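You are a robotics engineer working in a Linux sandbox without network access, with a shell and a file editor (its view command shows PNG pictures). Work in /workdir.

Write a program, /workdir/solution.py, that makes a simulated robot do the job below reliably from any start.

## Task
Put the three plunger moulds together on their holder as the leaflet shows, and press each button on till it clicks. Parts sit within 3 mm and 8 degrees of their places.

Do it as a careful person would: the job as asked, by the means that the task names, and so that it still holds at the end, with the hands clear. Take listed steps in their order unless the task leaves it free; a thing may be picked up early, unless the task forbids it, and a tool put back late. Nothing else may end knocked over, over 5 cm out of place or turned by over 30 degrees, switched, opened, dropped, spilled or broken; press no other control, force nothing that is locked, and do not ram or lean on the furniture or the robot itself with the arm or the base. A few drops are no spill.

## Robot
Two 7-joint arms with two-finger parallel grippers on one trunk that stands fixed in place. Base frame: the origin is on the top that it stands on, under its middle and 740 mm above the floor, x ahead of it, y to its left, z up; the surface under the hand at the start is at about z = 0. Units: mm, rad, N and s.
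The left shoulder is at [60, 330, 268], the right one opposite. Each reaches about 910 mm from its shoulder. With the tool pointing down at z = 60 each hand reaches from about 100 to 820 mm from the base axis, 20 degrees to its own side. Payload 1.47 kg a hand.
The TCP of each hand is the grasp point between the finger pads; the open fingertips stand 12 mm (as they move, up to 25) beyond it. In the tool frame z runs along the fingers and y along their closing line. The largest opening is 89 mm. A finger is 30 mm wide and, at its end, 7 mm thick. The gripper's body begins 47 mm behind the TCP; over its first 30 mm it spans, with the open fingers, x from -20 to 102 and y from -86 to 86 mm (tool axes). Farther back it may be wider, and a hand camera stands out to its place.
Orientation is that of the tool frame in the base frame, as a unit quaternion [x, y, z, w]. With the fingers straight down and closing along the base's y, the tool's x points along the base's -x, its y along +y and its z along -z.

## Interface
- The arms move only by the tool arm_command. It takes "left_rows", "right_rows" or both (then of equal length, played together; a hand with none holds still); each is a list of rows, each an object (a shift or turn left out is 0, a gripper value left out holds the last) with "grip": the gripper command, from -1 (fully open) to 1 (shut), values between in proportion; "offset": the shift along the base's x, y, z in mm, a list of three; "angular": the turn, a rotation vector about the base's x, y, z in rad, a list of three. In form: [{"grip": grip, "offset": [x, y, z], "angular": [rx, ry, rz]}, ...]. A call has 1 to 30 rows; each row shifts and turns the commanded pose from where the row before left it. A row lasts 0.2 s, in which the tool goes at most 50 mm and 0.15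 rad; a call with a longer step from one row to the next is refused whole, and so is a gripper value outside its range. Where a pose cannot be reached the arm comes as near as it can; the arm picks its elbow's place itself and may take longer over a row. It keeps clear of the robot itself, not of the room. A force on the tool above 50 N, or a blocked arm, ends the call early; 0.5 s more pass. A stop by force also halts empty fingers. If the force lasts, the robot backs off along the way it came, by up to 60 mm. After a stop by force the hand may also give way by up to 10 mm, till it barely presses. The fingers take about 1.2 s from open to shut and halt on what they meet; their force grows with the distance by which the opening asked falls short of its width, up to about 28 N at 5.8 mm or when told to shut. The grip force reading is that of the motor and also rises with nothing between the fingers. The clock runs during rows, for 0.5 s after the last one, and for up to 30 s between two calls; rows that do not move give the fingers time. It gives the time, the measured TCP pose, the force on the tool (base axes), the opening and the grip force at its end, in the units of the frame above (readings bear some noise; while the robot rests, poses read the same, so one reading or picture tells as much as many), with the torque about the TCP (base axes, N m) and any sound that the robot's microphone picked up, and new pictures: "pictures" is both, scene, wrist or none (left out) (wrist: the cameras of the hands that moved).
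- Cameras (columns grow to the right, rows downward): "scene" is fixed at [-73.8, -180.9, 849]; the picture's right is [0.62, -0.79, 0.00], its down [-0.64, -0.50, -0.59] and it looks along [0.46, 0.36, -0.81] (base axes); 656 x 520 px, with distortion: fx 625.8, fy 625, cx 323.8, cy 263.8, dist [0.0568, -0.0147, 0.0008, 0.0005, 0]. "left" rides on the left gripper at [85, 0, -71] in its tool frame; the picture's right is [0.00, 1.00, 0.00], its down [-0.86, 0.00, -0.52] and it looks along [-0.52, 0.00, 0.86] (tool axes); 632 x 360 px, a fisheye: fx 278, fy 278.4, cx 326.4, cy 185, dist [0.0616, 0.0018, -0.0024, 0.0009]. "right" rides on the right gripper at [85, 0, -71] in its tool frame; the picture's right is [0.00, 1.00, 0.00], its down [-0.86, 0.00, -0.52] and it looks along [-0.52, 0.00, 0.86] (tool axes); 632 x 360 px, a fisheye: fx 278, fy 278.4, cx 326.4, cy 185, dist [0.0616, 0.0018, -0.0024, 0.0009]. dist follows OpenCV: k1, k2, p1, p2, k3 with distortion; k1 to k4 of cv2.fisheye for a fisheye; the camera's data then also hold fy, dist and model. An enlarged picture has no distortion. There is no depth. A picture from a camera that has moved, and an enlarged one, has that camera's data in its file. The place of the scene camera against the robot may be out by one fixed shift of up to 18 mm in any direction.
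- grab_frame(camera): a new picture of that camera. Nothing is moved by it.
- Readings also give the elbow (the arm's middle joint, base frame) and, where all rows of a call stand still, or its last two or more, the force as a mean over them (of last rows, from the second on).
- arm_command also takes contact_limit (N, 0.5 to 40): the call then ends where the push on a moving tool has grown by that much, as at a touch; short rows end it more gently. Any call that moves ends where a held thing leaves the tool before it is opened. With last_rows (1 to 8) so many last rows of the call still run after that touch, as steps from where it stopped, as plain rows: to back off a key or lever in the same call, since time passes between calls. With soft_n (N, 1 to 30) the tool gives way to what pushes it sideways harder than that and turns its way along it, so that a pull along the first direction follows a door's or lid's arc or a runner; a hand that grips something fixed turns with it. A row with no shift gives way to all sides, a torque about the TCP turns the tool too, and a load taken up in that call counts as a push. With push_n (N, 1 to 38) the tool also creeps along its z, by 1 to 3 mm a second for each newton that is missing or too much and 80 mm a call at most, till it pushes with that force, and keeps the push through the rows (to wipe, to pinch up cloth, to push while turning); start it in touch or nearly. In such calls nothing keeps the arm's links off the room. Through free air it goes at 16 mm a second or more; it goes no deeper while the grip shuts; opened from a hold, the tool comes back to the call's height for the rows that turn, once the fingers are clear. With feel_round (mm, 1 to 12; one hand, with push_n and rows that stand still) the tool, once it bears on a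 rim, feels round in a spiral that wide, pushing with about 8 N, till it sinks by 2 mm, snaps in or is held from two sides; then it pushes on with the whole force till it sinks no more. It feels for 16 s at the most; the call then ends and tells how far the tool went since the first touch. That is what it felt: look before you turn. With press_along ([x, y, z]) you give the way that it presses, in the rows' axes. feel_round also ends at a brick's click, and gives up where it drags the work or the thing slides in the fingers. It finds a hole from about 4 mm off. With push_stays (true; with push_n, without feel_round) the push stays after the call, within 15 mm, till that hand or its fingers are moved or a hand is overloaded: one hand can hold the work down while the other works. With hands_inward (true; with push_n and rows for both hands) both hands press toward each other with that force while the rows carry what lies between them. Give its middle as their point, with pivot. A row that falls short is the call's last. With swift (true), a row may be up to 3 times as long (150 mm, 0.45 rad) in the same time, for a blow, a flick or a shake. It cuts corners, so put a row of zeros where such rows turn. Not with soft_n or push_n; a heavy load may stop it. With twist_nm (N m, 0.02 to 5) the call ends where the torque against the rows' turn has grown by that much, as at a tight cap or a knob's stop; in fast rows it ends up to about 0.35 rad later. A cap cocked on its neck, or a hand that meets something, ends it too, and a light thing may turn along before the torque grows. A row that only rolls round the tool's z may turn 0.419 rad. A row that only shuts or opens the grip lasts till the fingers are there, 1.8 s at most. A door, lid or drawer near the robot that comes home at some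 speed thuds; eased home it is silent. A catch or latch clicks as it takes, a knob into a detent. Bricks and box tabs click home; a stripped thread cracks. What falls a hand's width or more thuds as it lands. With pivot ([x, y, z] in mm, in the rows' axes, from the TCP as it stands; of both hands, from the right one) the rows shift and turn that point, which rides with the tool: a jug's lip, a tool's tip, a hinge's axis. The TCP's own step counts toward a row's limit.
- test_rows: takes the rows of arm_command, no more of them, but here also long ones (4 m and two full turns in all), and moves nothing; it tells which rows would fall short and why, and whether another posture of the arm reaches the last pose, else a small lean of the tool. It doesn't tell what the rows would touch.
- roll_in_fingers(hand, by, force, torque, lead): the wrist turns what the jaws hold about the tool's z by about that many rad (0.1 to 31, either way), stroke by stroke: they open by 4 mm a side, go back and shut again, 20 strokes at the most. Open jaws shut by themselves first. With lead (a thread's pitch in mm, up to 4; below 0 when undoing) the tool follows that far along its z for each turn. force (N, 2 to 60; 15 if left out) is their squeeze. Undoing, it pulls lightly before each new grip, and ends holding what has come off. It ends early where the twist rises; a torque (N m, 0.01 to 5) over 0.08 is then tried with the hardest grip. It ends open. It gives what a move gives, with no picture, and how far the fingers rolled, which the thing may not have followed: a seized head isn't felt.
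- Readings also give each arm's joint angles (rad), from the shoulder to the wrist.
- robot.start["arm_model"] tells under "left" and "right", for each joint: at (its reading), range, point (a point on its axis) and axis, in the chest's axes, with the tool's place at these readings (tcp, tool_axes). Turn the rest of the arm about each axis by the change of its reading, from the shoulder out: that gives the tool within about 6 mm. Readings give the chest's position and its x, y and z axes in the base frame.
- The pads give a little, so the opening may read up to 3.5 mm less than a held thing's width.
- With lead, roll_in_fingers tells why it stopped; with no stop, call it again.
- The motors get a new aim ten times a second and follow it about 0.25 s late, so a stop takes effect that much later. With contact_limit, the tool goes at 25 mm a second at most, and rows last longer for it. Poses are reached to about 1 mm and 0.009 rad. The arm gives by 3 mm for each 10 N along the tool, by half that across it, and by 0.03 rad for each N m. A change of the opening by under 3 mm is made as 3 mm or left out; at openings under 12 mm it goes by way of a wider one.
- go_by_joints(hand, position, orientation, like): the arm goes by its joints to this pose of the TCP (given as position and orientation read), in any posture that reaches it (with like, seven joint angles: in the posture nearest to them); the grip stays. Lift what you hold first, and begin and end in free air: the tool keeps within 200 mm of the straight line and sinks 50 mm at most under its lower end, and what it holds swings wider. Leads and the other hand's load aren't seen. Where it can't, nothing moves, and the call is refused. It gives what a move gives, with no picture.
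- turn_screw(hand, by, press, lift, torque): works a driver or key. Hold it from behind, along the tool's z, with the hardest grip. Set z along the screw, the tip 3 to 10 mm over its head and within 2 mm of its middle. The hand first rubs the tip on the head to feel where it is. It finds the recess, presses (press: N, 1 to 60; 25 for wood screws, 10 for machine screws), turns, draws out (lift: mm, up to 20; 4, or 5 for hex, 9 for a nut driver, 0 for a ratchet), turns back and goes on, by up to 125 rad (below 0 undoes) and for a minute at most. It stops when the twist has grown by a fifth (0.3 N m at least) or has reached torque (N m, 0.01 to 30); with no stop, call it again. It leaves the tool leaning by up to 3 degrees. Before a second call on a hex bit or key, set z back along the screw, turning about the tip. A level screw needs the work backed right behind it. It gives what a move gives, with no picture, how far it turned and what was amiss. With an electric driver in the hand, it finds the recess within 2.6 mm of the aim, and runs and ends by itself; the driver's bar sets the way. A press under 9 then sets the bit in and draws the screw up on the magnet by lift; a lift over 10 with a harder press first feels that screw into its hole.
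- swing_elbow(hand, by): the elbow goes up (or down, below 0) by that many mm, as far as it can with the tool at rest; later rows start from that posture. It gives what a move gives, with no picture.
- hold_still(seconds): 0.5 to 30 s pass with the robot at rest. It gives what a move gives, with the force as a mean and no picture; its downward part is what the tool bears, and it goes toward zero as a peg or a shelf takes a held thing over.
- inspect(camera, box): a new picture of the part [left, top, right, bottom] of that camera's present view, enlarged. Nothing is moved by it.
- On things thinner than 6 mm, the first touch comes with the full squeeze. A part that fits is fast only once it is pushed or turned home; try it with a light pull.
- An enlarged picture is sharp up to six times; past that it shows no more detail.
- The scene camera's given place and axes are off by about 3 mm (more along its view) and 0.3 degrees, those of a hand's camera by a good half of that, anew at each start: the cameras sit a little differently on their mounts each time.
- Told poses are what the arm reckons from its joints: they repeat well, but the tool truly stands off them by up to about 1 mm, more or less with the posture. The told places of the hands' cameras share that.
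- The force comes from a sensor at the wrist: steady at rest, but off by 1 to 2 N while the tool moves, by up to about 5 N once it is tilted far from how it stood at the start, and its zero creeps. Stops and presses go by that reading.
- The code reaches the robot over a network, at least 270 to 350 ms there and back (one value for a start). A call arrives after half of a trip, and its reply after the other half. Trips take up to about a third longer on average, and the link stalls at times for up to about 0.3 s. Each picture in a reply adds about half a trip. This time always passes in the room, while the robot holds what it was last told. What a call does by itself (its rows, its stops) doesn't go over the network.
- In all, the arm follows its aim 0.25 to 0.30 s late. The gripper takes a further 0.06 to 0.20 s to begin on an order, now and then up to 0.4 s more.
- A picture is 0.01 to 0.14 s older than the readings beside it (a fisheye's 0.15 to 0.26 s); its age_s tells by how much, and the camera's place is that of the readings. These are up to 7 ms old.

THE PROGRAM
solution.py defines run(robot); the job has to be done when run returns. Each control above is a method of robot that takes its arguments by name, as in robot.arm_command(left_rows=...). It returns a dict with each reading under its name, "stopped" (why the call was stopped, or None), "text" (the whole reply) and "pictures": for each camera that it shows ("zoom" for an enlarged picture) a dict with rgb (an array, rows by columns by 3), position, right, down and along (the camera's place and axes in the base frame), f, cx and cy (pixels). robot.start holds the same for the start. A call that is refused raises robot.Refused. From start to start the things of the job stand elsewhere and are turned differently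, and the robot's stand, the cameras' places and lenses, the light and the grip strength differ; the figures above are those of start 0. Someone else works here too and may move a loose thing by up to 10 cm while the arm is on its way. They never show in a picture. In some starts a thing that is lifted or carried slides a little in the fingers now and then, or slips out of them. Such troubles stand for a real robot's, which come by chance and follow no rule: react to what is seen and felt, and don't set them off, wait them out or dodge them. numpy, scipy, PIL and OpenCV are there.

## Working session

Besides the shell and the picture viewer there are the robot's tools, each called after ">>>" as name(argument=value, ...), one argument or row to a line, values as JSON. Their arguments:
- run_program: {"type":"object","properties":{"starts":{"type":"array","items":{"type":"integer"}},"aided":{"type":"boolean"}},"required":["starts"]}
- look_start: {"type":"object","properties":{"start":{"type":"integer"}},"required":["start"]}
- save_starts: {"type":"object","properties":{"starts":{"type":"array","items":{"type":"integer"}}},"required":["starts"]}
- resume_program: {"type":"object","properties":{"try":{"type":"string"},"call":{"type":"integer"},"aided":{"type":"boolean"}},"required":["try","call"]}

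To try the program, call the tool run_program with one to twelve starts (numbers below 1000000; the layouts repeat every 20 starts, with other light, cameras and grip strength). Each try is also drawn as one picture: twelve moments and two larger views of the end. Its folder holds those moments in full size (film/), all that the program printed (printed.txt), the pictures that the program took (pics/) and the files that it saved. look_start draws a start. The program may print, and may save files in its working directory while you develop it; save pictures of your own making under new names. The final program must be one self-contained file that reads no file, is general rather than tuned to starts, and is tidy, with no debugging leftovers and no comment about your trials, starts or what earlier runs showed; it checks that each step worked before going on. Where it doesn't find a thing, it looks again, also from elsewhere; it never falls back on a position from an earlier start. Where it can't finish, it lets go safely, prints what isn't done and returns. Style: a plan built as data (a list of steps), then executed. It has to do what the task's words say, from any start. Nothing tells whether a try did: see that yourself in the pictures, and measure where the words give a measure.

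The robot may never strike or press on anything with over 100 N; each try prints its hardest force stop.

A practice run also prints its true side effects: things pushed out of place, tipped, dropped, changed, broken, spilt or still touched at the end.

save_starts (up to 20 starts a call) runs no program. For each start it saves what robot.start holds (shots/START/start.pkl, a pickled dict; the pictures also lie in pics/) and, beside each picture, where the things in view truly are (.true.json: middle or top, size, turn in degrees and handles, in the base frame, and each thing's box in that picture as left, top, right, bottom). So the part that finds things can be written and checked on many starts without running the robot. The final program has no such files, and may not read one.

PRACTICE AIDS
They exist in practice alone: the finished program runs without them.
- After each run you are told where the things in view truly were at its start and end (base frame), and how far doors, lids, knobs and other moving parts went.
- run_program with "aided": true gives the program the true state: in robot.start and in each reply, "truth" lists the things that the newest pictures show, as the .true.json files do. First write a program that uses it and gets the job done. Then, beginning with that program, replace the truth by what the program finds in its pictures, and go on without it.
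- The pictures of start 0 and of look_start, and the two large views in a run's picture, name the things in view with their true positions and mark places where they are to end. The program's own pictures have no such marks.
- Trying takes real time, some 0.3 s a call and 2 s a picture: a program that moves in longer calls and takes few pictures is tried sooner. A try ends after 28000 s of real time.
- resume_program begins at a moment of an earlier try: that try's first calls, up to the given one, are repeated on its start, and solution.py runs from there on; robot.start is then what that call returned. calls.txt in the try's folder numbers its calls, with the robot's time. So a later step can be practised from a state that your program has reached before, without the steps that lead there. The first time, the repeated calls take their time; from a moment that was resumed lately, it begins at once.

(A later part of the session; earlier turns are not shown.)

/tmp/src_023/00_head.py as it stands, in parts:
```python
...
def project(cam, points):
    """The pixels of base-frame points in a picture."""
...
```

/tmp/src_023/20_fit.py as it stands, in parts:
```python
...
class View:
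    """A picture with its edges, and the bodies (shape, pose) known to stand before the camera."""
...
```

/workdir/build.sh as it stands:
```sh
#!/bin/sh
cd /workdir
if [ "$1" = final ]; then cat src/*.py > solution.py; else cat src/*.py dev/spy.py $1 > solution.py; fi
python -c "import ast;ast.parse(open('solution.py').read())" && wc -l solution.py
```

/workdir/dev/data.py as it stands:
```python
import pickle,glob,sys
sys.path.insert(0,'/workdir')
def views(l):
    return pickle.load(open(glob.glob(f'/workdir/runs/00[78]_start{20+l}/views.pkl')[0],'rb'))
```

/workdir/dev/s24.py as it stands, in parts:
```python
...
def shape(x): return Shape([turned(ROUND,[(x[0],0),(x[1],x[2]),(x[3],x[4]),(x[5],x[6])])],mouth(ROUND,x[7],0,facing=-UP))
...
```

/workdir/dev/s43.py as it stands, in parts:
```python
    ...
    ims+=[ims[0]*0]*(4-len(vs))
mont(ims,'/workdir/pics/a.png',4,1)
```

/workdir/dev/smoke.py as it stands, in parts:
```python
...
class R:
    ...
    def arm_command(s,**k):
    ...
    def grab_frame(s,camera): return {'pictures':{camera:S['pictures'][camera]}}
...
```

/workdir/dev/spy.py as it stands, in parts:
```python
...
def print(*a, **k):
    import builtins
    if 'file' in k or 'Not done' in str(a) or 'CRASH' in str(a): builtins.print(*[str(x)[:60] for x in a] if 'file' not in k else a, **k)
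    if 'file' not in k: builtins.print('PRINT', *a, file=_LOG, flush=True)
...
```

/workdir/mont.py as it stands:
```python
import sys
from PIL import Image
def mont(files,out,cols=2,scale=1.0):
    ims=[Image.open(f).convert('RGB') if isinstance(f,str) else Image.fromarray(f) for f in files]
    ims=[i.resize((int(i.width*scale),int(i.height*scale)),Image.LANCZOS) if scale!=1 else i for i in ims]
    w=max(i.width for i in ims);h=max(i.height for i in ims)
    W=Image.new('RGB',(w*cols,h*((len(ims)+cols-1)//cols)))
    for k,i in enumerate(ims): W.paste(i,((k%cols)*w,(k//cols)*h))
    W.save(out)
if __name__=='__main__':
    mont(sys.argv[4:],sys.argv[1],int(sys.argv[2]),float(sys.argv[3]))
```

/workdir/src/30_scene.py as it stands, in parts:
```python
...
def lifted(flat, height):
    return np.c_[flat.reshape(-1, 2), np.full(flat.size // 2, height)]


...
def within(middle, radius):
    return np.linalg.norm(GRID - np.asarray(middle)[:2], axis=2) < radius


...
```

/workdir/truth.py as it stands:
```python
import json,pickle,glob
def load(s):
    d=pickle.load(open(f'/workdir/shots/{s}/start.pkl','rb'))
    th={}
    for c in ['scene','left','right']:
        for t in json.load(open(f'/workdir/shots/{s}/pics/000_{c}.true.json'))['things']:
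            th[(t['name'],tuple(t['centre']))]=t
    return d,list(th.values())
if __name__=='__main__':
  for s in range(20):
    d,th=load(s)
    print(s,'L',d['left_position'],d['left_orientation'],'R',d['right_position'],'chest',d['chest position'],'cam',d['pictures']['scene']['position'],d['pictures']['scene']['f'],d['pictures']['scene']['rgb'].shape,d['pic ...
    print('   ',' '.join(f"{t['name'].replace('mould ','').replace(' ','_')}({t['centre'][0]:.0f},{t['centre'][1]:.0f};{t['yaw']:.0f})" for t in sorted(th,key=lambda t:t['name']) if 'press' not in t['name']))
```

```bash
cd /workdir; diff -r src /tmp/src_023 | head -80; cat > dev/slip.py <<'E'
import numpy as np, random
ASK = 0.0
def run(robot):
    def say(r): print(round(r['time_s'],1), r['left_position'], r['left_grip_width'], r['left_gripper_force'], r['stopped'] and 'left', r.get('heard'))
    j = np.random.default_rng().uniform(-1, 1, 3)
    robot.arm_command(left_rows=[{'offset': [0.3 * j[0], 1.5 * j[1], 0.5 * j[2]]}])
    say(robot.arm_command(left_rows=[{'grip': 1 - 2 * ASK / 88.8}]))
    rows = [{'offset': [0, 0, 90.7 / 4]}] * 4 + [{'offset': [-87.5 / 12, -283.5 / 12, 0]}] * 12
    say(robot.arm_command(left_rows=rows))
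    say(robot.hold_still(seconds=5))
    r = robot.grab_frame(camera='scene')
    print([t['centre'] for t in r['truth'] if 'spring' in t['name']])
E
cp dev/slip.py solution.py
```

```text
diff -r src/30_scene.py /tmp/src_023/30_scene.py
26,31d25
< def tint_of(log):
<     """A colour without its brightness, as a complex number."""
<     red, green, blue = np.moveaxis(log, -1, 0)
<     return (blue - red) + 1j * (2 * green - red - blue)
< 
< 
37,44c31,34
<         log = cv2.GaussianBlur(self.log, (0, 0), 0.7)
<         over_red, burnt = log - log[..., :1], log > np.log(260)
<         lit = (log[..., 1] > 4.2) & ~burnt.any(axis=2)
<         table = np.median(over_red[lit & (over_red[..., 2] >= 0.5 * np.percentile(over_red[..., 2], 90))], axis=0)
<         self.glare = burnt.any(axis=2)
<         # A burnt-out green or blue may truly be as bright as the table's.
<         self.tint = tint_of(np.where(burnt & ~burnt[..., :1], np.maximum(over_red, table), over_red))
<         self.odd = np.abs(self.tint - tint_of(table)) / 0.28
---
>         red, green, blue = np.moveaxis(cv2.GaussianBlur(self.log, (0, 0), 0.7), -1, 0)
>         self.tint = (blue - red) + 1j * (2 * green - red - blue)
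>         bluish = self.tint[(green > 4.2) & (self.tint.real >= 0.5 * np.percentile(self.tint.real, 90))]
>         self.odd = np.abs(self.tint - complex(np.median(bluish.real), np.median(bluish.imag))) / 0.28
116,121c106,109
<     """The views that show a place from closest by and with the least glare."""
<     def fault(view):
<         return np.linalg.norm(view.cam["position"] - at) * (1 + 0.7 * np.mean(view.read(view.glare, around) > 0))
< 
<     around = lifted(GRID[within(at, 15)], at[2])
<     return sorted((view for view in views if view.shows(around).all()), key=fault)[:count]
---
>     """The views that show a place from closest by."""
>     around = np.asarray(at) + [[15, 0, 0], [-15, 0, 0], [0, 15, 0], [0, -15, 0]]
>     showing = [view for view in views if view.shows(around).all()]
>     return sorted(showing, key=lambda view: np.linalg.norm(view.cam["position"] - at))[:count]
221,224c209,211
<             if colour == "yellow" and recognise([BUTTON], place, views).score > 0.62:
<                 colour = "orange"       # which glare turns yellow
<             if colour:
<                 thing = recognise([kind for kind in KINDS if kind.colour == colour], place, views)
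---
>             kinds = [kind for kind in KINDS if kind.colour == colour]
>             if kinds:
>                 thing = recognise(kinds, place, views)
diff -r src/45_grasps.py /tmp/src_023/45_grasps.py
4d3
< SQUEEZE = 3.5           # opening short of a part's width: a firm grip, yet no harder than needed
diff -r src/50_job.py /tmp/src_023/50_job.py
215c215
<         arm.set_jaws(grasp.width - SQUEEZE)
---
>         arm.set_jaws(0)
```

>>> resume_program(
  try="024_start167",
  call=165,
  aided=true,
)

```text
start 167: the program ran to its end; ended at 288 s after 5 calls; force stops 0; side effects: pm spring is still touched; picture: runs/027_start167/film.png
truly, at the start (base frame, mm): round stamp middle [328.0, 253.0, 32.0], turned -12.0 degrees; round mould cup middle [262.0, 138.0, 15.0], turned -135.0 degrees; mould spring middle [270.0, 194.0, 10.0], turned 164.0 degrees; square stamp middle [417.0, 94.0, 32.0], turned -7.0 degrees; square mould cup middle [244.0, -142.0, 15.0], turned -76.0 degrees; mould spring middle [199.0, 245.0, 10.0], turned -49.0 degrees; hexagon stamp middle [246.0, 18.0, 32.0], turned -100.0 degrees; hexagon mould cup middle [435.0, -9.0, 15.0], turned -150.0 degrees; mould spring middle [430.0, 324.0, 10.0], turned 33.0 degrees; mould button middle [397.0, -276.0, 8.0], turned -43.0 degrees; mould button middle [177.0, 151.0, 8.0], turned 26.0 degrees; mould button middle [93.0, -149.0, 8.0], turned 12.0 degrees; leaflet middle [618.0, -44.0, 133.0], turned -90.0 degrees; press barrel middle [433.0, -340.0, 44.0], turned -90.0 degrees; press die middle [343.0, -290.0, 4.0], turned -90.0 degrees; press die middle [258.0, -290.0, 4.0], turned -90.0 degrees
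truly, at the end (base frame, mm): round stamp middle [343.0, 115.0, 42.0], turned -5.0 degrees; round mould cup middle [343.0, 115.0, 30.0], turned -127.0 degrees; mould spring middle [344.0, 115.0, 55.0], turned -174.0 degrees; square stamp middle [343.0, 40.0, 42.0], turned -1.0 degrees; square mould cup middle [343.0, 39.0, 30.0], turned -91.0 degrees; mould spring middle [199.0, 245.0, 10.0], turned -49.0 degrees; hexagon stamp middle [343.0, -37.0, 42.0], turned -90.0 degrees; hexagon mould cup middle [342.0, -36.0, 30.0], turned -150.0 degrees; mould spring middle [344.0, 41.0, 101.0], turned 34.0 degrees; mould button middle [397.0, -276.0, 8.0], turned -43.0 degrees; mould button middle [177.0, 151.0, 8.0], turned 26.0 degrees; mould button middle [93.0, -149.0, 8.0], turned 12.0 degrees; leaflet middle [618.0, -44.0, 133.0], turned -90.0 degrees; leaflet middle [622.0, -490.0, 133.0], turned -90.0 degrees; press piston middle [338.0, -605.0, 35.0], turned -90.0 degrees; press die middle [343.0, -290.0, 4.0], turned -90.0 degrees
277.0 [430.6, 322.4, 32.3] 14.1 27.8 None None
281.1 [343.9, 38.6, 122.8] 14.1 28.2 None None
287.0 [343.4, 38.8, 122.8] 14.1 27.8 None None
[[344.0, 115.0, 55.0], [199.0, 245.0, 10.0], [344.0, 41.0, 101.0]]
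```

>>> resume_program(
  try="024_start167",
  call=165,
  aided=true,
)

```text
start 167: the program ran to its end; ended at 288 s after 5 calls; force stops 0; side effects: pm spring is still touched; picture: runs/028_start167/film.png
truly, at the start (base frame, mm): round stamp middle [328.0, 253.0, 32.0], turned -12.0 degrees; round mould cup middle [262.0, 138.0, 15.0], turned -135.0 degrees; mould spring middle [270.0, 194.0, 10.0], turned 164.0 degrees; square stamp middle [417.0, 94.0, 32.0], turned -7.0 degrees; square mould cup middle [244.0, -142.0, 15.0], turned -76.0 degrees; mould spring middle [199.0, 245.0, 10.0], turned -49.0 degrees; hexagon stamp middle [246.0, 18.0, 32.0], turned -100.0 degrees; hexagon mould cup middle [435.0, -9.0, 15.0], turned -150.0 degrees; mould spring middle [430.0, 324.0, 10.0], turned 33.0 degrees; mould button middle [397.0, -276.0, 8.0], turned -43.0 degrees; mould button middle [177.0, 151.0, 8.0], turned 26.0 degrees; mould button middle [93.0, -149.0, 8.0], turned 12.0 degrees; leaflet middle [618.0, -44.0, 133.0], turned -90.0 degrees; press barrel middle [433.0, -340.0, 44.0], turned -90.0 degrees; press die middle [343.0, -290.0, 4.0], turned -90.0 degrees; press die middle [258.0, -290.0, 4.0], turned -90.0 degrees
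truly, at the end (base frame, mm): round stamp middle [343.0, 115.0, 42.0], turned -5.0 degrees; round mould cup middle [343.0, 115.0, 30.0], turned -127.0 degrees; mould spring middle [344.0, 115.0, 55.0], turned -174.0 degrees; square stamp middle [343.0, 40.0, 42.0], turned -1.0 degrees; square mould cup middle [343.0, 39.0, 30.0], turned -91.0 degrees; mould spring middle [199.0, 245.0, 10.0], turned -49.0 degrees; hexagon stamp middle [343.0, -37.0, 42.0], turned -90.0 degrees; hexagon mould cup middle [342.0, -36.0, 30.0], turned -150.0 degrees; mould spring middle [344.0, 40.0, 101.0], turned 33.0 degrees; mould button middle [397.0, -276.0, 8.0], turned -43.0 degrees; mould button middle [177.0, 151.0, 8.0], turned 26.0 degrees; mould button middle [93.0, -149.0, 8.0], turned 12.0 degrees; leaflet middle [618.0, -44.0, 133.0], turned -90.0 degrees; leaflet middle [622.0, -490.0, 133.0], turned -90.0 degrees; press piston middle [338.0, -605.0, 35.0], turned -90.0 degrees; press die middle [343.0, -290.0, 4.0], turned -90.0 degrees
277.0 [430.7, 324.1, 32.4] 14.1 27.9 None None
281.1 [343.7, 40.2, 122.8] 14.1 28.2 None None
287.0 [343.4, 40.4, 122.9] 14.1 27.8 None None
[[344.0, 115.0, 55.0], [199.0, 245.0, 10.0], [344.0, 40.0, 101.0]]
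```

>>> resume_program(
  try="024_start167",
  call=165,
  aided=true,
)

```text
start 167: the program ran to its end; ended at 288 s after 5 calls; force stops 0; side effects: pm spring is still touched; picture: runs/029_start167/film.png
truly, at the start (base frame, mm): round stamp middle [328.0, 253.0, 32.0], turned -12.0 degrees; round mould cup middle [262.0, 138.0, 15.0], turned -135.0 degrees; mould spring middle [270.0, 194.0, 10.0], turned 164.0 degrees; square stamp middle [417.0, 94.0, 32.0], turned -7.0 degrees; square mould cup middle [244.0, -142.0, 15.0], turned -76.0 degrees; mould spring middle [199.0, 245.0, 10.0], turned -49.0 degrees; hexagon stamp middle [246.0, 18.0, 32.0], turned -100.0 degrees; hexagon mould cup middle [435.0, -9.0, 15.0], turned -150.0 degrees; mould spring middle [430.0, 324.0, 10.0], turned 33.0 degrees; mould button middle [397.0, -276.0, 8.0], turned -43.0 degrees; mould button middle [177.0, 151.0, 8.0], turned 26.0 degrees; mould button middle [93.0, -149.0, 8.0], turned 12.0 degrees; leaflet middle [618.0, -44.0, 133.0], turned -90.0 degrees; press barrel middle [433.0, -340.0, 44.0], turned -90.0 degrees; press die middle [343.0, -290.0, 4.0], turned -90.0 degrees; press die middle [258.0, -290.0, 4.0], turned -90.0 degrees
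truly, at the end (base frame, mm): round stamp middle [343.0, 115.0, 42.0], turned -5.0 degrees; round mould cup middle [343.0, 115.0, 30.0], turned -127.0 degrees; mould spring middle [344.0, 115.0, 55.0], turned -174.0 degrees; square stamp middle [343.0, 40.0, 42.0], turned -1.0 degrees; square mould cup middle [343.0, 39.0, 30.0], turned -91.0 degrees; mould spring middle [199.0, 245.0, 10.0], turned -49.0 degrees; hexagon stamp middle [343.0, -37.0, 42.0], turned -90.0 degrees; hexagon mould cup middle [342.0, -36.0, 30.0], turned -150.0 degrees; mould spring middle [343.0, 41.0, 101.0], turned 34.0 degrees; mould button middle [397.0, -276.0, 8.0], turned -43.0 degrees; mould button middle [177.0, 151.0, 8.0], turned 26.0 degrees; mould button middle [93.0, -149.0, 8.0], turned 12.0 degrees; leaflet middle [618.0, -44.0, 133.0], turned -90.0 degrees; leaflet middle [622.0, -490.0, 133.0], turned -90.0 degrees; press piston middle [338.0, -605.0, 35.0], turned -90.0 degrees; press die middle [343.0, -290.0, 4.0], turned -90.0 degrees
277.0 [430.7, 323.2, 32.0] 14.1 28.0 None None
281.1 [342.8, 39.9, 122.7] 14.1 27.7 None None
287.0 [342.8, 40.3, 122.7] 14.1 27.7 None None
[[344.0, 115.0, 55.0], [199.0, 245.0, 10.0], [343.0, 41.0, 101.0]]
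```

```bash
cd /workdir; cp /tmp/src_023/45_grasps.py /tmp/src_023/50_job.py src/; cp -r src /tmp/src_030; ./build.sh final; cat dev/rep2.py; python dev/rep2.py 022 | cut -c1-190 | head -120
```

```text
1284 solution.py
import sys,glob,re,ast
for d in sorted(glob.glob(f'/workdir/runs/{sys.argv[1]}_*'),key=lambda s:int(s.split('start')[1])):
    L=open(d+'/log.txt').read().split('\n'); out=[]; last=''; prev=None
    for l in L:
        if l.startswith('#'): last=l.split()[0]
        m=None
        if l.startswith('SABOTAGE'): m='\n  '+l[9:].replace('row ','').replace(' of ','/')
        elif l.startswith('ODD'): t=ast.literal_eval(l[4:]); m='[%s %d,%d,%d t%d]'%(t['name'].split()[-1][:3],*t['centre'],t['tilt'])
        elif l.startswith('PRINT') and 'sabotage' not in l: m=re.sub(r'^To [^:]*: ','',l[6:]).replace('the ','').replace(' where one was seen','').replace('had to be set down anew first','ANEW').replace('there is ','')[:42]
        elif 'Error' in l: m=l
        if m and m==prev and 'ANEW' not in m: out[-1]+='+'
        elif m: out.append((last+' ' if l.startswith('PRINT') else '')+m)
        if m: prev=m
    print('##',d.split('/')[-1],' '.join(out))
## 022_start93 
  stamp 10/15 [sta 311,87,17 t86] #102 no round stamp. #130 no hexagon stamp. #156 no clear way to take square stamp. #181 no round stamp. #204 no clear way to take square stamp.+ #252 no ro
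## 022_start94 
  stamp 3/13 [sta 185,135,10 t102] #76 round stamp ANEW. 
  cup 2/14 
  spring 12/14 [spr 331,104,50 t0] #366 spring catches on its way in. #415 no clear way to take spring. [spr 331,105,50 t0] #443 no spring.+ #503 no clear way to take spring. #531 no spring.
## 022_start96 
  stamp 8/16 
  cup 3/11 
  spring 3/9 [spr 423,79,7 t90] #294 spring ANEW. 
  button 9/14 #495 All three moulds are together.
## 022_start97 
  stamp 2/13 
  cup 11/14 [cup 414,-162,19 t90] #202 hexagon cup ANEW. 
  spring 8/16 
  button 6/12 [but 44,471,-732 t0] #424 no button is to be seen.+++++++ #628 Not done: put a button on hexagon mould; p
## 022_start99 
  stamp 8/15 
  cup 3/12 
  spring 11/13 #271 spring catches on its way in. 
  button 3/11 [but 467,295,11 t66] #437 button ANEW. #487 All three moulds are together.
## 022_start100 
  stamp 3/9 [sta 331,426,10 t102] #62 no round stamp. #101 round stamp ANEW. 
  cup 9/15 [cup 414,93,22 t28] #210 no round cup.++++++ #419 Not done: put round cup over its stamp; pu
## 022_start122 
  stamp 12/19 [sta 235,101,28 t62] #100 no square stamp.+ #151 no clear way to take square stamp.+ #200 no square stamp. #224 no clear way to take square stamp. #250 no square stamp. #276 No
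## 022_start123 
  stamp 6/16 
  cup 9/14 [cup 165,73,15 t180] [spr 186,104,7 t90] #165 round cup ANEW. [cup 459,295,19 t90] #204 round cup ANEW. #295 stopped in row 5 (left hand): held thing l [spr 394,-69,7 t90] #338 sp
  spring 6/19 [spr 433,-186,10 t180] #459 spring ANEW. [spr 342,115,55 t180] 
  button 5/13 #614 All three moulds are together.
## 022_start126 
  stamp 13/16 [sta 419,149,10 t102] #92 square stamp ANEW. 
  cup 7/16 
  spring 2/16 
  button 11/16 [but 186,255,11 t66] #434 button ANEW. #486 All three moulds are together.
## 022_start131 
  stamp 8/19 [sta 423,242,10 t102] #110 hexagon stamp ANEW. 
  cup 10/12 [cup 206,-8,19 t90] #238 hexagon cup ANEW. 
  spring 4/11 
  button 2/10 #486 All three moulds are together.
```

```bash
cd /workdir; cat dev/s18.py; ls runs/024_start161 | grep -v "^fit\|survey"; for r in 023 024; do python dev/s18.py $r; done
```

```text
import glob,pickle,sys,numpy as np,collections
sys.path.insert(0,'/workdir')
from truth import load
E=collections.defaultdict(list)
for d in sorted(sum([glob.glob(f'/workdir/runs/{a}_*') for a in sys.argv[1:]],[])):
    s=int(d.split('start')[1]); H=[t for t in load(s%20)[1] if 'holder' in t['name']]
    fs=sorted(glob.glob(d+'/fit*.pkl'))
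    seen={}
    for f in fs[-16:]:
        for t in pickle.load(open(f,'rb'))['truth']:
            k=t['name'].split()[-1]
            if k in('stamp','cup','spring','button') and t['centre'][2] in({'stamp':(42,),'cup':(30,),'spring':(55,),'button':(74,)}[k]):
                c=np.array(t['centre']); hx=293 if abs(c[0]-293)<20 else 343
                seats=[np.array([hx,40+dy+o]) for dy in (0,50,100,300) for o in(-76,0,76)]
                hy=[40+dy for dy in(0,50,100,300)]
                g=min(seats,key=lambda q:np.linalg.norm(q-c[:2])); seen[k,tuple(g)]=(c[:2]-g,t['tilt'],t['yaw'],t['name'])
    for (k,g),(e,tl,y,n) in seen.items(): E[k].append((np.linalg.norm(e),tl,abs((y+15)%30-15) if 'squ' in n or 'hex' in n else 0,*e))
for k,v in E.items():
    v=np.array(v); print(k,len(v),sorted(collections.Counter(v[:,0].round(1).tolist()).items()),'tilt',v[:,1].max(),'yaw',v[:,2].max(),'mean',v[:,3:].mean(0).round(2))
calls.txt
film
film.png
log.txt
pics
printed.txt
solution.py
stamp 36 [(0.0, 15), (1.0, 20), (1.4, 1)] tilt 0.0 yaw 1.0 mean [ 0.14 -0.03]
cup 33 [(0.0, 9), (1.0, 21), (1.4, 3)] tilt 0.0 yaw 2.0 mean [ 0.   -0.21]
spring 33 [(0.0, 5), (1.0, 17), (1.4, 8), (2.0, 2), (2.2, 1)] tilt 0.0 yaw 0.0 mean [ 0.09 -0.21]
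button 33 [(0.0, 14), (1.0, 18), (1.4, 1)] tilt 0.0 yaw 0.0 mean [ 0.15 -0.09]
stamp 36 [(0.0, 16), (1.0, 20)] tilt 0.0 yaw 1.0 mean [ 0.03 -0.03]
cup 36 [(0.0, 9), (1.0, 23), (1.4, 4)] tilt 0.0 yaw 1.0 mean [ 0.03 -0.17]
spring 35 [(0.0, 6), (1.0, 15), (1.4, 10), (2.0, 1), (2.2, 3)] tilt 0.0 yaw 0.0 mean [ 0.2  -0.14]
button 33 [(0.0, 15), (1.0, 18)] tilt 0.0 yaw 0.0 mean [0.03 0.03]
```

>>> save_starts(
  starts=[1000,1001,1002,1003,1004,1005,1006,1007,1008,1009,1010,1011,1012,1013,1014,1015,1016,1017,1018,1019],
)

```text
shots/1000: start.pkl, pics/000_scene.true.json, pics/000_right.true.json, pics/000_left.true.json
shots/1001: start.pkl, pics/000_scene.true.json, pics/000_right.true.json, pics/000_left.true.json
shots/1002: start.pkl, pics/000_scene.true.json, pics/000_right.true.json, pics/000_left.true.json
shots/1003: start.pkl, pics/000_scene.true.json, pics/000_right.true.json, pics/000_left.true.json
shots/1004: start.pkl, pics/000_scene.true.json, pics/000_right.true.json, pics/000_left.true.json
shots/1005: start.pkl, pics/000_scene.true.json, pics/000_right.true.json, pics/000_left.true.json
shots/1006: start.pkl, pics/000_scene.true.json, pics/000_right.true.json, pics/000_left.true.json
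shots/1007: start.pkl, pics/000_scene.true.json, pics/000_right.true.json, pics/000_left.true.json
shots/1008: start.pkl, pics/000_scene.true.json, pics/000_right.true.json, pics/000_left.true.json
shots/1009: start.pkl, pics/000_scene.true.json, pics/000_right.true.json, pics/000_left.true.json
shots/1010: start.pkl, pics/000_scene.true.json, pics/000_right.true.json, pics/000_left.true.json
shots/1011: start.pkl, pics/000_scene.true.json, pics/000_right.true.json, pics/000_left.true.json
shots/1012: start.pkl, pics/000_scene.true.json, pics/000_right.true.json, pics/000_left.true.json
shots/1013: start.pkl, pics/000_scene.true.json, pics/000_right.true.json, pics/000_left.true.json
shots/1014: start.pkl, pics/000_scene.true.json, pics/000_right.true.json, pics/000_left.true.json
shots/1015: start.pkl, pics/000_scene.true.json, pics/000_right.true.json, pics/000_left.true.json
shots/1016: start.pkl, pics/000_scene.true.json, pics/000_right.true.json, pics/000_left.true.json
shots/1017: start.pkl, pics/000_scene.true.json, pics/000_right.true.json, pics/000_left.true.json
shots/1018: start.pkl, pics/000_scene.true.json, pics/000_right.true.json, pics/000_left.true.json
shots/1019: start.pkl, pics/000_scene.true.json, pics/000_right.true.json, pics/000_left.true.json
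```

>>> save_starts(
  starts=[1020,1021,1022,1023,1024,1025,1026,1027,1028,1029,1030,1031,1032,1033,1034,1035,1036,1037,1038,1039],
)

```text
shots/1020: start.pkl, pics/000_scene.true.json, pics/000_right.true.json, pics/000_left.true.json
shots/1021: start.pkl, pics/000_scene.true.json, pics/000_right.true.json, pics/000_left.true.json
shots/1022: start.pkl, pics/000_scene.true.json, pics/000_right.true.json, pics/000_left.true.json
shots/1023: start.pkl, pics/000_scene.true.json, pics/000_right.true.json, pics/000_left.true.json
shots/1024: start.pkl, pics/000_scene.true.json, pics/000_right.true.json, pics/000_left.true.json
shots/1025: start.pkl, pics/000_scene.true.json, pics/000_right.true.json, pics/000_left.true.json
shots/1026: start.pkl, pics/000_scene.true.json, pics/000_right.true.json, pics/000_left.true.json
shots/1027: start.pkl, pics/000_scene.true.json, pics/000_right.true.json, pics/000_left.true.json
shots/1028: start.pkl, pics/000_scene.true.json, pics/000_right.true.json, pics/000_left.true.json
shots/1029: start.pkl, pics/000_scene.true.json, pics/000_right.true.json, pics/000_left.true.json
shots/1030: start.pkl, pics/000_scene.true.json, pics/000_right.true.json, pics/000_left.true.json
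shots/1031: start.pkl, pics/000_scene.true.json, pics/000_right.true.json, pics/000_left.true.json
shots/1032: start.pkl, pics/000_scene.true.json, pics/000_right.true.json, pics/000_left.true.json
shots/1033: start.pkl, pics/000_scene.true.json, pics/000_right.true.json, pics/000_left.true.json
shots/1034: start.pkl, pics/000_scene.true.json, pics/000_right.true.json, pics/000_left.true.json
shots/1035: start.pkl, pics/000_scene.true.json, pics/000_right.true.json, pics/000_left.true.json
shots/1036: start.pkl, pics/000_scene.true.json, pics/000_right.true.json, pics/000_left.true.json
shots/1037: start.pkl, pics/000_scene.true.json, pics/000_right.true.json, pics/000_left.true.json
shots/1038: start.pkl, pics/000_scene.true.json, pics/000_right.true.json, pics/000_left.true.json
shots/1039: start.pkl, pics/000_scene.true.json, pics/000_right.true.json, pics/000_left.true.json
```

>>> save_starts(
  starts=[1040,1041,1042,1043,1044,1045,1046,1047,1048,1049,1050,1051,1052,1053,1054,1055,1056,1057,1058,1059],
)

```text
shots/1040: start.pkl, pics/000_scene.true.json, pics/000_right.true.json, pics/000_left.true.json
shots/1041: start.pkl, pics/000_scene.true.json, pics/000_right.true.json, pics/000_left.true.json
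shots/1042: start.pkl, pics/000_scene.true.json, pics/000_right.true.json, pics/000_left.true.json
shots/1043: start.pkl, pics/000_scene.true.json, pics/000_right.true.json, pics/000_left.true.json
shots/1044: start.pkl, pics/000_scene.true.json, pics/000_right.true.json, pics/000_left.true.json
shots/1045: start.pkl, pics/000_scene.true.json, pics/000_right.true.json, pics/000_left.true.json
shots/1046: start.pkl, pics/000_scene.true.json, pics/000_right.true.json, pics/000_left.true.json
shots/1047: start.pkl, pics/000_scene.true.json, pics/000_right.true.json, pics/000_left.true.json
shots/1048: start.pkl, pics/000_scene.true.json, pics/000_right.true.json, pics/000_left.true.json
shots/1049: start.pkl, pics/000_scene.true.json, pics/000_right.true.json, pics/000_left.true.json
shots/1050: start.pkl, pics/000_scene.true.json, pics/000_right.true.json, pics/000_left.true.json
shots/1051: start.pkl, pics/000_scene.true.json, pics/000_right.true.json, pics/000_left.true.json
shots/1052: start.pkl, pics/000_scene.true.json, pics/000_right.true.json, pics/000_left.true.json
shots/1053: start.pkl, pics/000_scene.true.json, pics/000_right.true.json, pics/000_left.true.json
shots/1054: start.pkl, pics/000_scene.true.json, pics/000_right.true.json, pics/000_left.true.json
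shots/1055: start.pkl, pics/000_scene.true.json, pics/000_right.true.json, pics/000_left.true.json
shots/1056: start.pkl, pics/000_scene.true.json, pics/000_right.true.json, pics/000_left.true.json
shots/1057: start.pkl, pics/000_scene.true.json, pics/000_right.true.json, pics/000_left.true.json
shots/1058: start.pkl, pics/000_scene.true.json, pics/000_right.true.json, pics/000_left.true.json
shots/1059: start.pkl, pics/000_scene.true.json, pics/000_right.true.json, pics/000_left.true.json
```

>>> save_starts(
  starts=[1060,1061,1062,1063,1064,1065,1066,1067,1068,1069,1070,1071,1072,1073,1074,1075,1076,1077,1078,1079],
)

```text
shots/1060: start.pkl, pics/000_scene.true.json, pics/000_right.true.json, pics/000_left.true.json
shots/1061: start.pkl, pics/000_scene.true.json, pics/000_right.true.json, pics/000_left.true.json
shots/1062: start.pkl, pics/000_scene.true.json, pics/000_right.true.json, pics/000_left.true.json
shots/1063: start.pkl, pics/000_scene.true.json, pics/000_right.true.json, pics/000_left.true.json
shots/1064: start.pkl, pics/000_scene.true.json, pics/000_right.true.json, pics/000_left.true.json
shots/1065: start.pkl, pics/000_scene.true.json, pics/000_right.true.json, pics/000_left.true.json
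shots/1066: start.pkl, pics/000_scene.true.json, pics/000_right.true.json, pics/000_left.true.json
shots/1067: start.pkl, pics/000_scene.true.json, pics/000_right.true.json, pics/000_left.true.json
shots/1068: start.pkl, pics/000_scene.true.json, pics/000_right.true.json, pics/000_left.true.json
shots/1069: start.pkl, pics/000_scene.true.json, pics/000_right.true.json, pics/000_left.true.json
shots/1070: start.pkl, pics/000_scene.true.json, pics/000_right.true.json, pics/000_left.true.json
shots/1071: start.pkl, pics/000_scene.true.json, pics/000_right.true.json, pics/000_left.true.json
shots/1072: start.pkl, pics/000_scene.true.json, pics/000_right.true.json, pics/000_left.true.json
shots/1073: start.pkl, pics/000_scene.true.json, pics/000_right.true.json, pics/000_left.true.json
shots/1074: start.pkl, pics/000_scene.true.json, pics/000_right.true.json, pics/000_left.true.json
shots/1075: start.pkl, pics/000_scene.true.json, pics/000_right.true.json, pics/000_left.true.json
shots/1076: start.pkl, pics/000_scene.true.json, pics/000_right.true.json, pics/000_left.true.json
shots/1077: start.pkl, pics/000_scene.true.json, pics/000_right.true.json, pics/000_left.true.json
shots/1078: start.pkl, pics/000_scene.true.json, pics/000_right.true.json, pics/000_left.true.json
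shots/1079: start.pkl, pics/000_scene.true.json, pics/000_right.true.json, pics/000_left.true.json
```

>>> save_starts(
  starts=[1080,1081,1082,1083,1084,1085,1086,1087,1088,1089,1090,1091,1092,1093,1094,1095,1096,1097,1098,1099],
)

```text
shots/1080: start.pkl, pics/000_scene.true.json, pics/000_right.true.json, pics/000_left.true.json
shots/1081: start.pkl, pics/000_scene.true.json, pics/000_right.true.json, pics/000_left.true.json
shots/1082: start.pkl, pics/000_scene.true.json, pics/000_right.true.json, pics/000_left.true.json
shots/1083: start.pkl, pics/000_scene.true.json, pics/000_right.true.json, pics/000_left.true.json
shots/1084: start.pkl, pics/000_scene.true.json, pics/000_right.true.json, pics/000_left.true.json
shots/1085: start.pkl, pics/000_scene.true.json, pics/000_right.true.json, pics/000_left.true.json
shots/1086: start.pkl, pics/000_scene.true.json, pics/000_right.true.json, pics/000_left.true.json
shots/1087: start.pkl, pics/000_scene.true.json, pics/000_right.true.json, pics/000_left.true.json
shots/1088: start.pkl, pics/000_scene.true.json, pics/000_right.true.json, pics/000_left.true.json
shots/1089: start.pkl, pics/000_scene.true.json, pics/000_right.true.json, pics/000_left.true.json
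shots/1090: start.pkl, pics/000_scene.true.json, pics/000_right.true.json, pics/000_left.true.json
shots/1091: start.pkl, pics/000_scene.true.json, pics/000_right.true.json, pics/000_left.true.json
shots/1092: start.pkl, pics/000_scene.true.json, pics/000_right.true.json, pics/000_left.true.json
shots/1093: start.pkl, pics/000_scene.true.json, pics/000_right.true.json, pics/000_left.true.json
shots/1094: start.pkl, pics/000_scene.true.json, pics/000_right.true.json, pics/000_left.true.json
shots/1095: start.pkl, pics/000_scene.true.json, pics/000_right.true.json, pics/000_left.true.json
shots/1096: start.pkl, pics/000_scene.true.json, pics/000_right.true.json, pics/000_left.true.json
shots/1097: start.pkl, pics/000_scene.true.json, pics/000_right.true.json, pics/000_left.true.json
shots/1098: start.pkl, pics/000_scene.true.json, pics/000_right.true.json, pics/000_left.true.json
shots/1099: start.pkl, pics/000_scene.true.json, pics/000_right.true.json, pics/000_left.true.json
```

>>> save_starts(
  starts=[1100,1101,1102,1103,1104,1105,1106,1107,1108,1109,1110,1111,1112,1113,1114,1115,1116,1117,1118,1119],
)

```text
shots/1100: start.pkl, pics/000_scene.true.json, pics/000_right.true.json, pics/000_left.true.json
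shots/1101: start.pkl, pics/000_scene.true.json, pics/000_right.true.json, pics/000_left.true.json
shots/1102: start.pkl, pics/000_scene.true.json, pics/000_right.true.json, pics/000_left.true.json
shots/1103: start.pkl, pics/000_scene.true.json, pics/000_right.true.json, pics/000_left.true.json
shots/1104: start.pkl, pics/000_scene.true.json, pics/000_right.true.json, pics/000_left.true.json
shots/1105: start.pkl, pics/000_scene.true.json, pics/000_right.true.json, pics/000_left.true.json
shots/1106: start.pkl, pics/000_scene.true.json, pics/000_right.true.json, pics/000_left.true.json
shots/1107: start.pkl, pics/000_scene.true.json, pics/000_right.true.json, pics/000_left.true.json
shots/1108: start.pkl, pics/000_scene.true.json, pics/000_right.true.json, pics/000_left.true.json
shots/1109: start.pkl, pics/000_scene.true.json, pics/000_right.true.json, pics/000_left.true.json
shots/1110: start.pkl, pics/000_scene.true.json, pics/000_right.true.json, pics/000_left.true.json
shots/1111: start.pkl, pics/000_scene.true.json, pics/000_right.true.json, pics/000_left.true.json
shots/1112: start.pkl, pics/000_scene.true.json, pics/000_right.true.json, pics/000_left.true.json
shots/1113: start.pkl, pics/000_scene.true.json, pics/000_right.true.json, pics/000_left.true.json
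shots/1114: start.pkl, pics/000_scene.true.json, pics/000_right.true.json, pics/000_left.true.json
shots/1115: start.pkl, pics/000_scene.true.json, pics/000_right.true.json, pics/000_left.true.json
shots/1116: start.pkl, pics/000_scene.true.json, pics/000_right.true.json, pics/000_left.true.json
shots/1117: start.pkl, pics/000_scene.true.json, pics/000_right.true.json, pics/000_left.true.json
shots/1118: start.pkl, pics/000_scene.true.json, pics/000_right.true.json, pics/000_left.true.json
shots/1119: start.pkl, pics/000_scene.true.json, pics/000_right.true.json, pics/000_left.true.json
```

```bash
cd /workdir/dev; cat > s46.py <<'E'
from lib import *
rows=[]
for p in sorted(glob.glob('/workdir/shots/1???/start.pkl')):
    d=pickle.load(open(p,'rb')); s=int(p.split('/')[-2]); o=[]
    for n in('left','right'):
        c=d['pictures'][n]; im=c['rgb']; G=GRID[within((330,130),260)&(GRID[...,0]<480)&(GRID[...,0]>120)][::5]
        P=project(c,lifted(G,0)).astype(int); ok=(P>=0).all(1)&(P<im.shape[1::-1]).all(1); v=im[P[ok,1],P[ok,0]].astype(float)
        lg=np.log(v+12); br=lg[:,2]-lg[:,0]; t=v[br>np.percentile(br,50)]; lt=np.log(t+12)
        g=cv2.cvtColor(im,cv2.COLOR_RGB2GRAY).astype(np.float32); hp=np.abs(g-cv2.GaussianBlur(g,(0,0),1.5))
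        noise=np.median(hp[P[ok,1],P[ok,0]]/(g[P[ok,1],P[ok,0]]+12))
        gr=np.hypot(cv2.Sobel(g,5,1,0),cv2.Sobel(g,5,0,1)); gs=cv2.GaussianBlur(g,(0,0),1.5); gr2=np.hypot(cv2.Sobel(gs,5,1,0),cv2.Sobel(gs,5,0,1)); m=gr2>np.percentile(gr2,98.5)
        o.append([np.median(t[:,1]),np.percentile(v[:,2],90),np.median(lt[:,2]-lt[:,0]),np.median(2*lt[:,1]-lt[:,0]-lt[:,2]),100*noise,np.median(gr[m]/gr2[m])])
    _R2=type('R',(),dict(start=d,Refused=RuntimeError)); a=Arm(_R2,'left'); sc=fit(OPEN_FINGERS,a.pose,[View(a.first_cam)],[2,2,3,0,0,0],a.pose)[1]
    rows.append([s,*o[0],sc,np.linalg.norm(a.lens_error),o[1][0]])
R=np.array(rows); np.save('/tmp/light.npy',R)
for i,n in enumerate('green p90blue b-r g noise sharp calib lens rightgreen'.split(),1):
    k=np.argsort(R[:,i]); print(n,'med %.2f'%np.median(R[:,i]),'low',[(int(R[j,0]),round(float(R[j,i]),2)) for j in k[:3]],'high',[(int(R[j,0]),round(float(R[j,i]),2)) for j in k[-3:]])
E
python s46.py
```

```text
green med 134.00 low [(1008, 61.0), (1068, 69.0), (1108, 81.0)] high [(1027, 166.0), (1111, 166.0), (1092, 170.0)]
p90blue med 161.00 low [(1036, 117.0), (1008, 124.0), (1116, 130.0)] high [(1027, 203.0), (1063, 204.0), (1024, 212.0)]
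b-r med 0.29 low [(1021, 0.06), (1072, 0.15), (1110, 0.17)] high [(1014, 0.39), (1027, 0.42), (1114, 0.43)]
g med 0.10 low [(1008, 0.03), (1021, 0.04), (1009, 0.04)] high [(1018, 0.15), (1016, 0.15), (1084, 0.18)]
noise med 0.95 low [(1071, 0.38), (1092, 0.43), (1111, 0.43)] high [(1064, 1.9), (1114, 1.93), (1058, 1.99)]
sharp med 1.64 low [(1004, 1.44), (1107, 1.44), (1066, 1.45)] high [(1064, 1.91), (1009, 1.93), (1049, 1.94)]
calib med 0.48 low [(1064, 0.42), (1119, 0.42), (1118, 0.43)] high [(1015, 0.52), (1057, 0.52), (1080, 0.53)]
lens med 2.48 low [(1052, 0.32), (1112, 0.69), (1021, 0.7)] high [(1080, 5.47), (1096, 5.47), (1015, 6.31)]
rightgreen med 144.00 low [(1008, 72.0), (1108, 75.0), (1068, 82.0)] high [(1076, 173.0), (1092, 176.0), (1045, 181.0)]
```

```bash
cd /workdir/dev; cat > s47.py <<'E'
from lib import *
ims=[]
for s in sys.argv[1:]:
    d=pickle.load(open(f'/workdir/shots/{s}/start.pkl','rb')); im=d['pictures']['left']['rgb'].copy(); cv2.putText(im,s,(250,40),0,1.2,(255,255,0),3); ims.append(im)
mont(ims,'/workdir/pics/a.png',3,.7)
E
python s47.py 1021 1072 1110 1008 1068 1024 1027 1114 1084; cd ..; ./build.sh
```

```text
1365 solution.py
```

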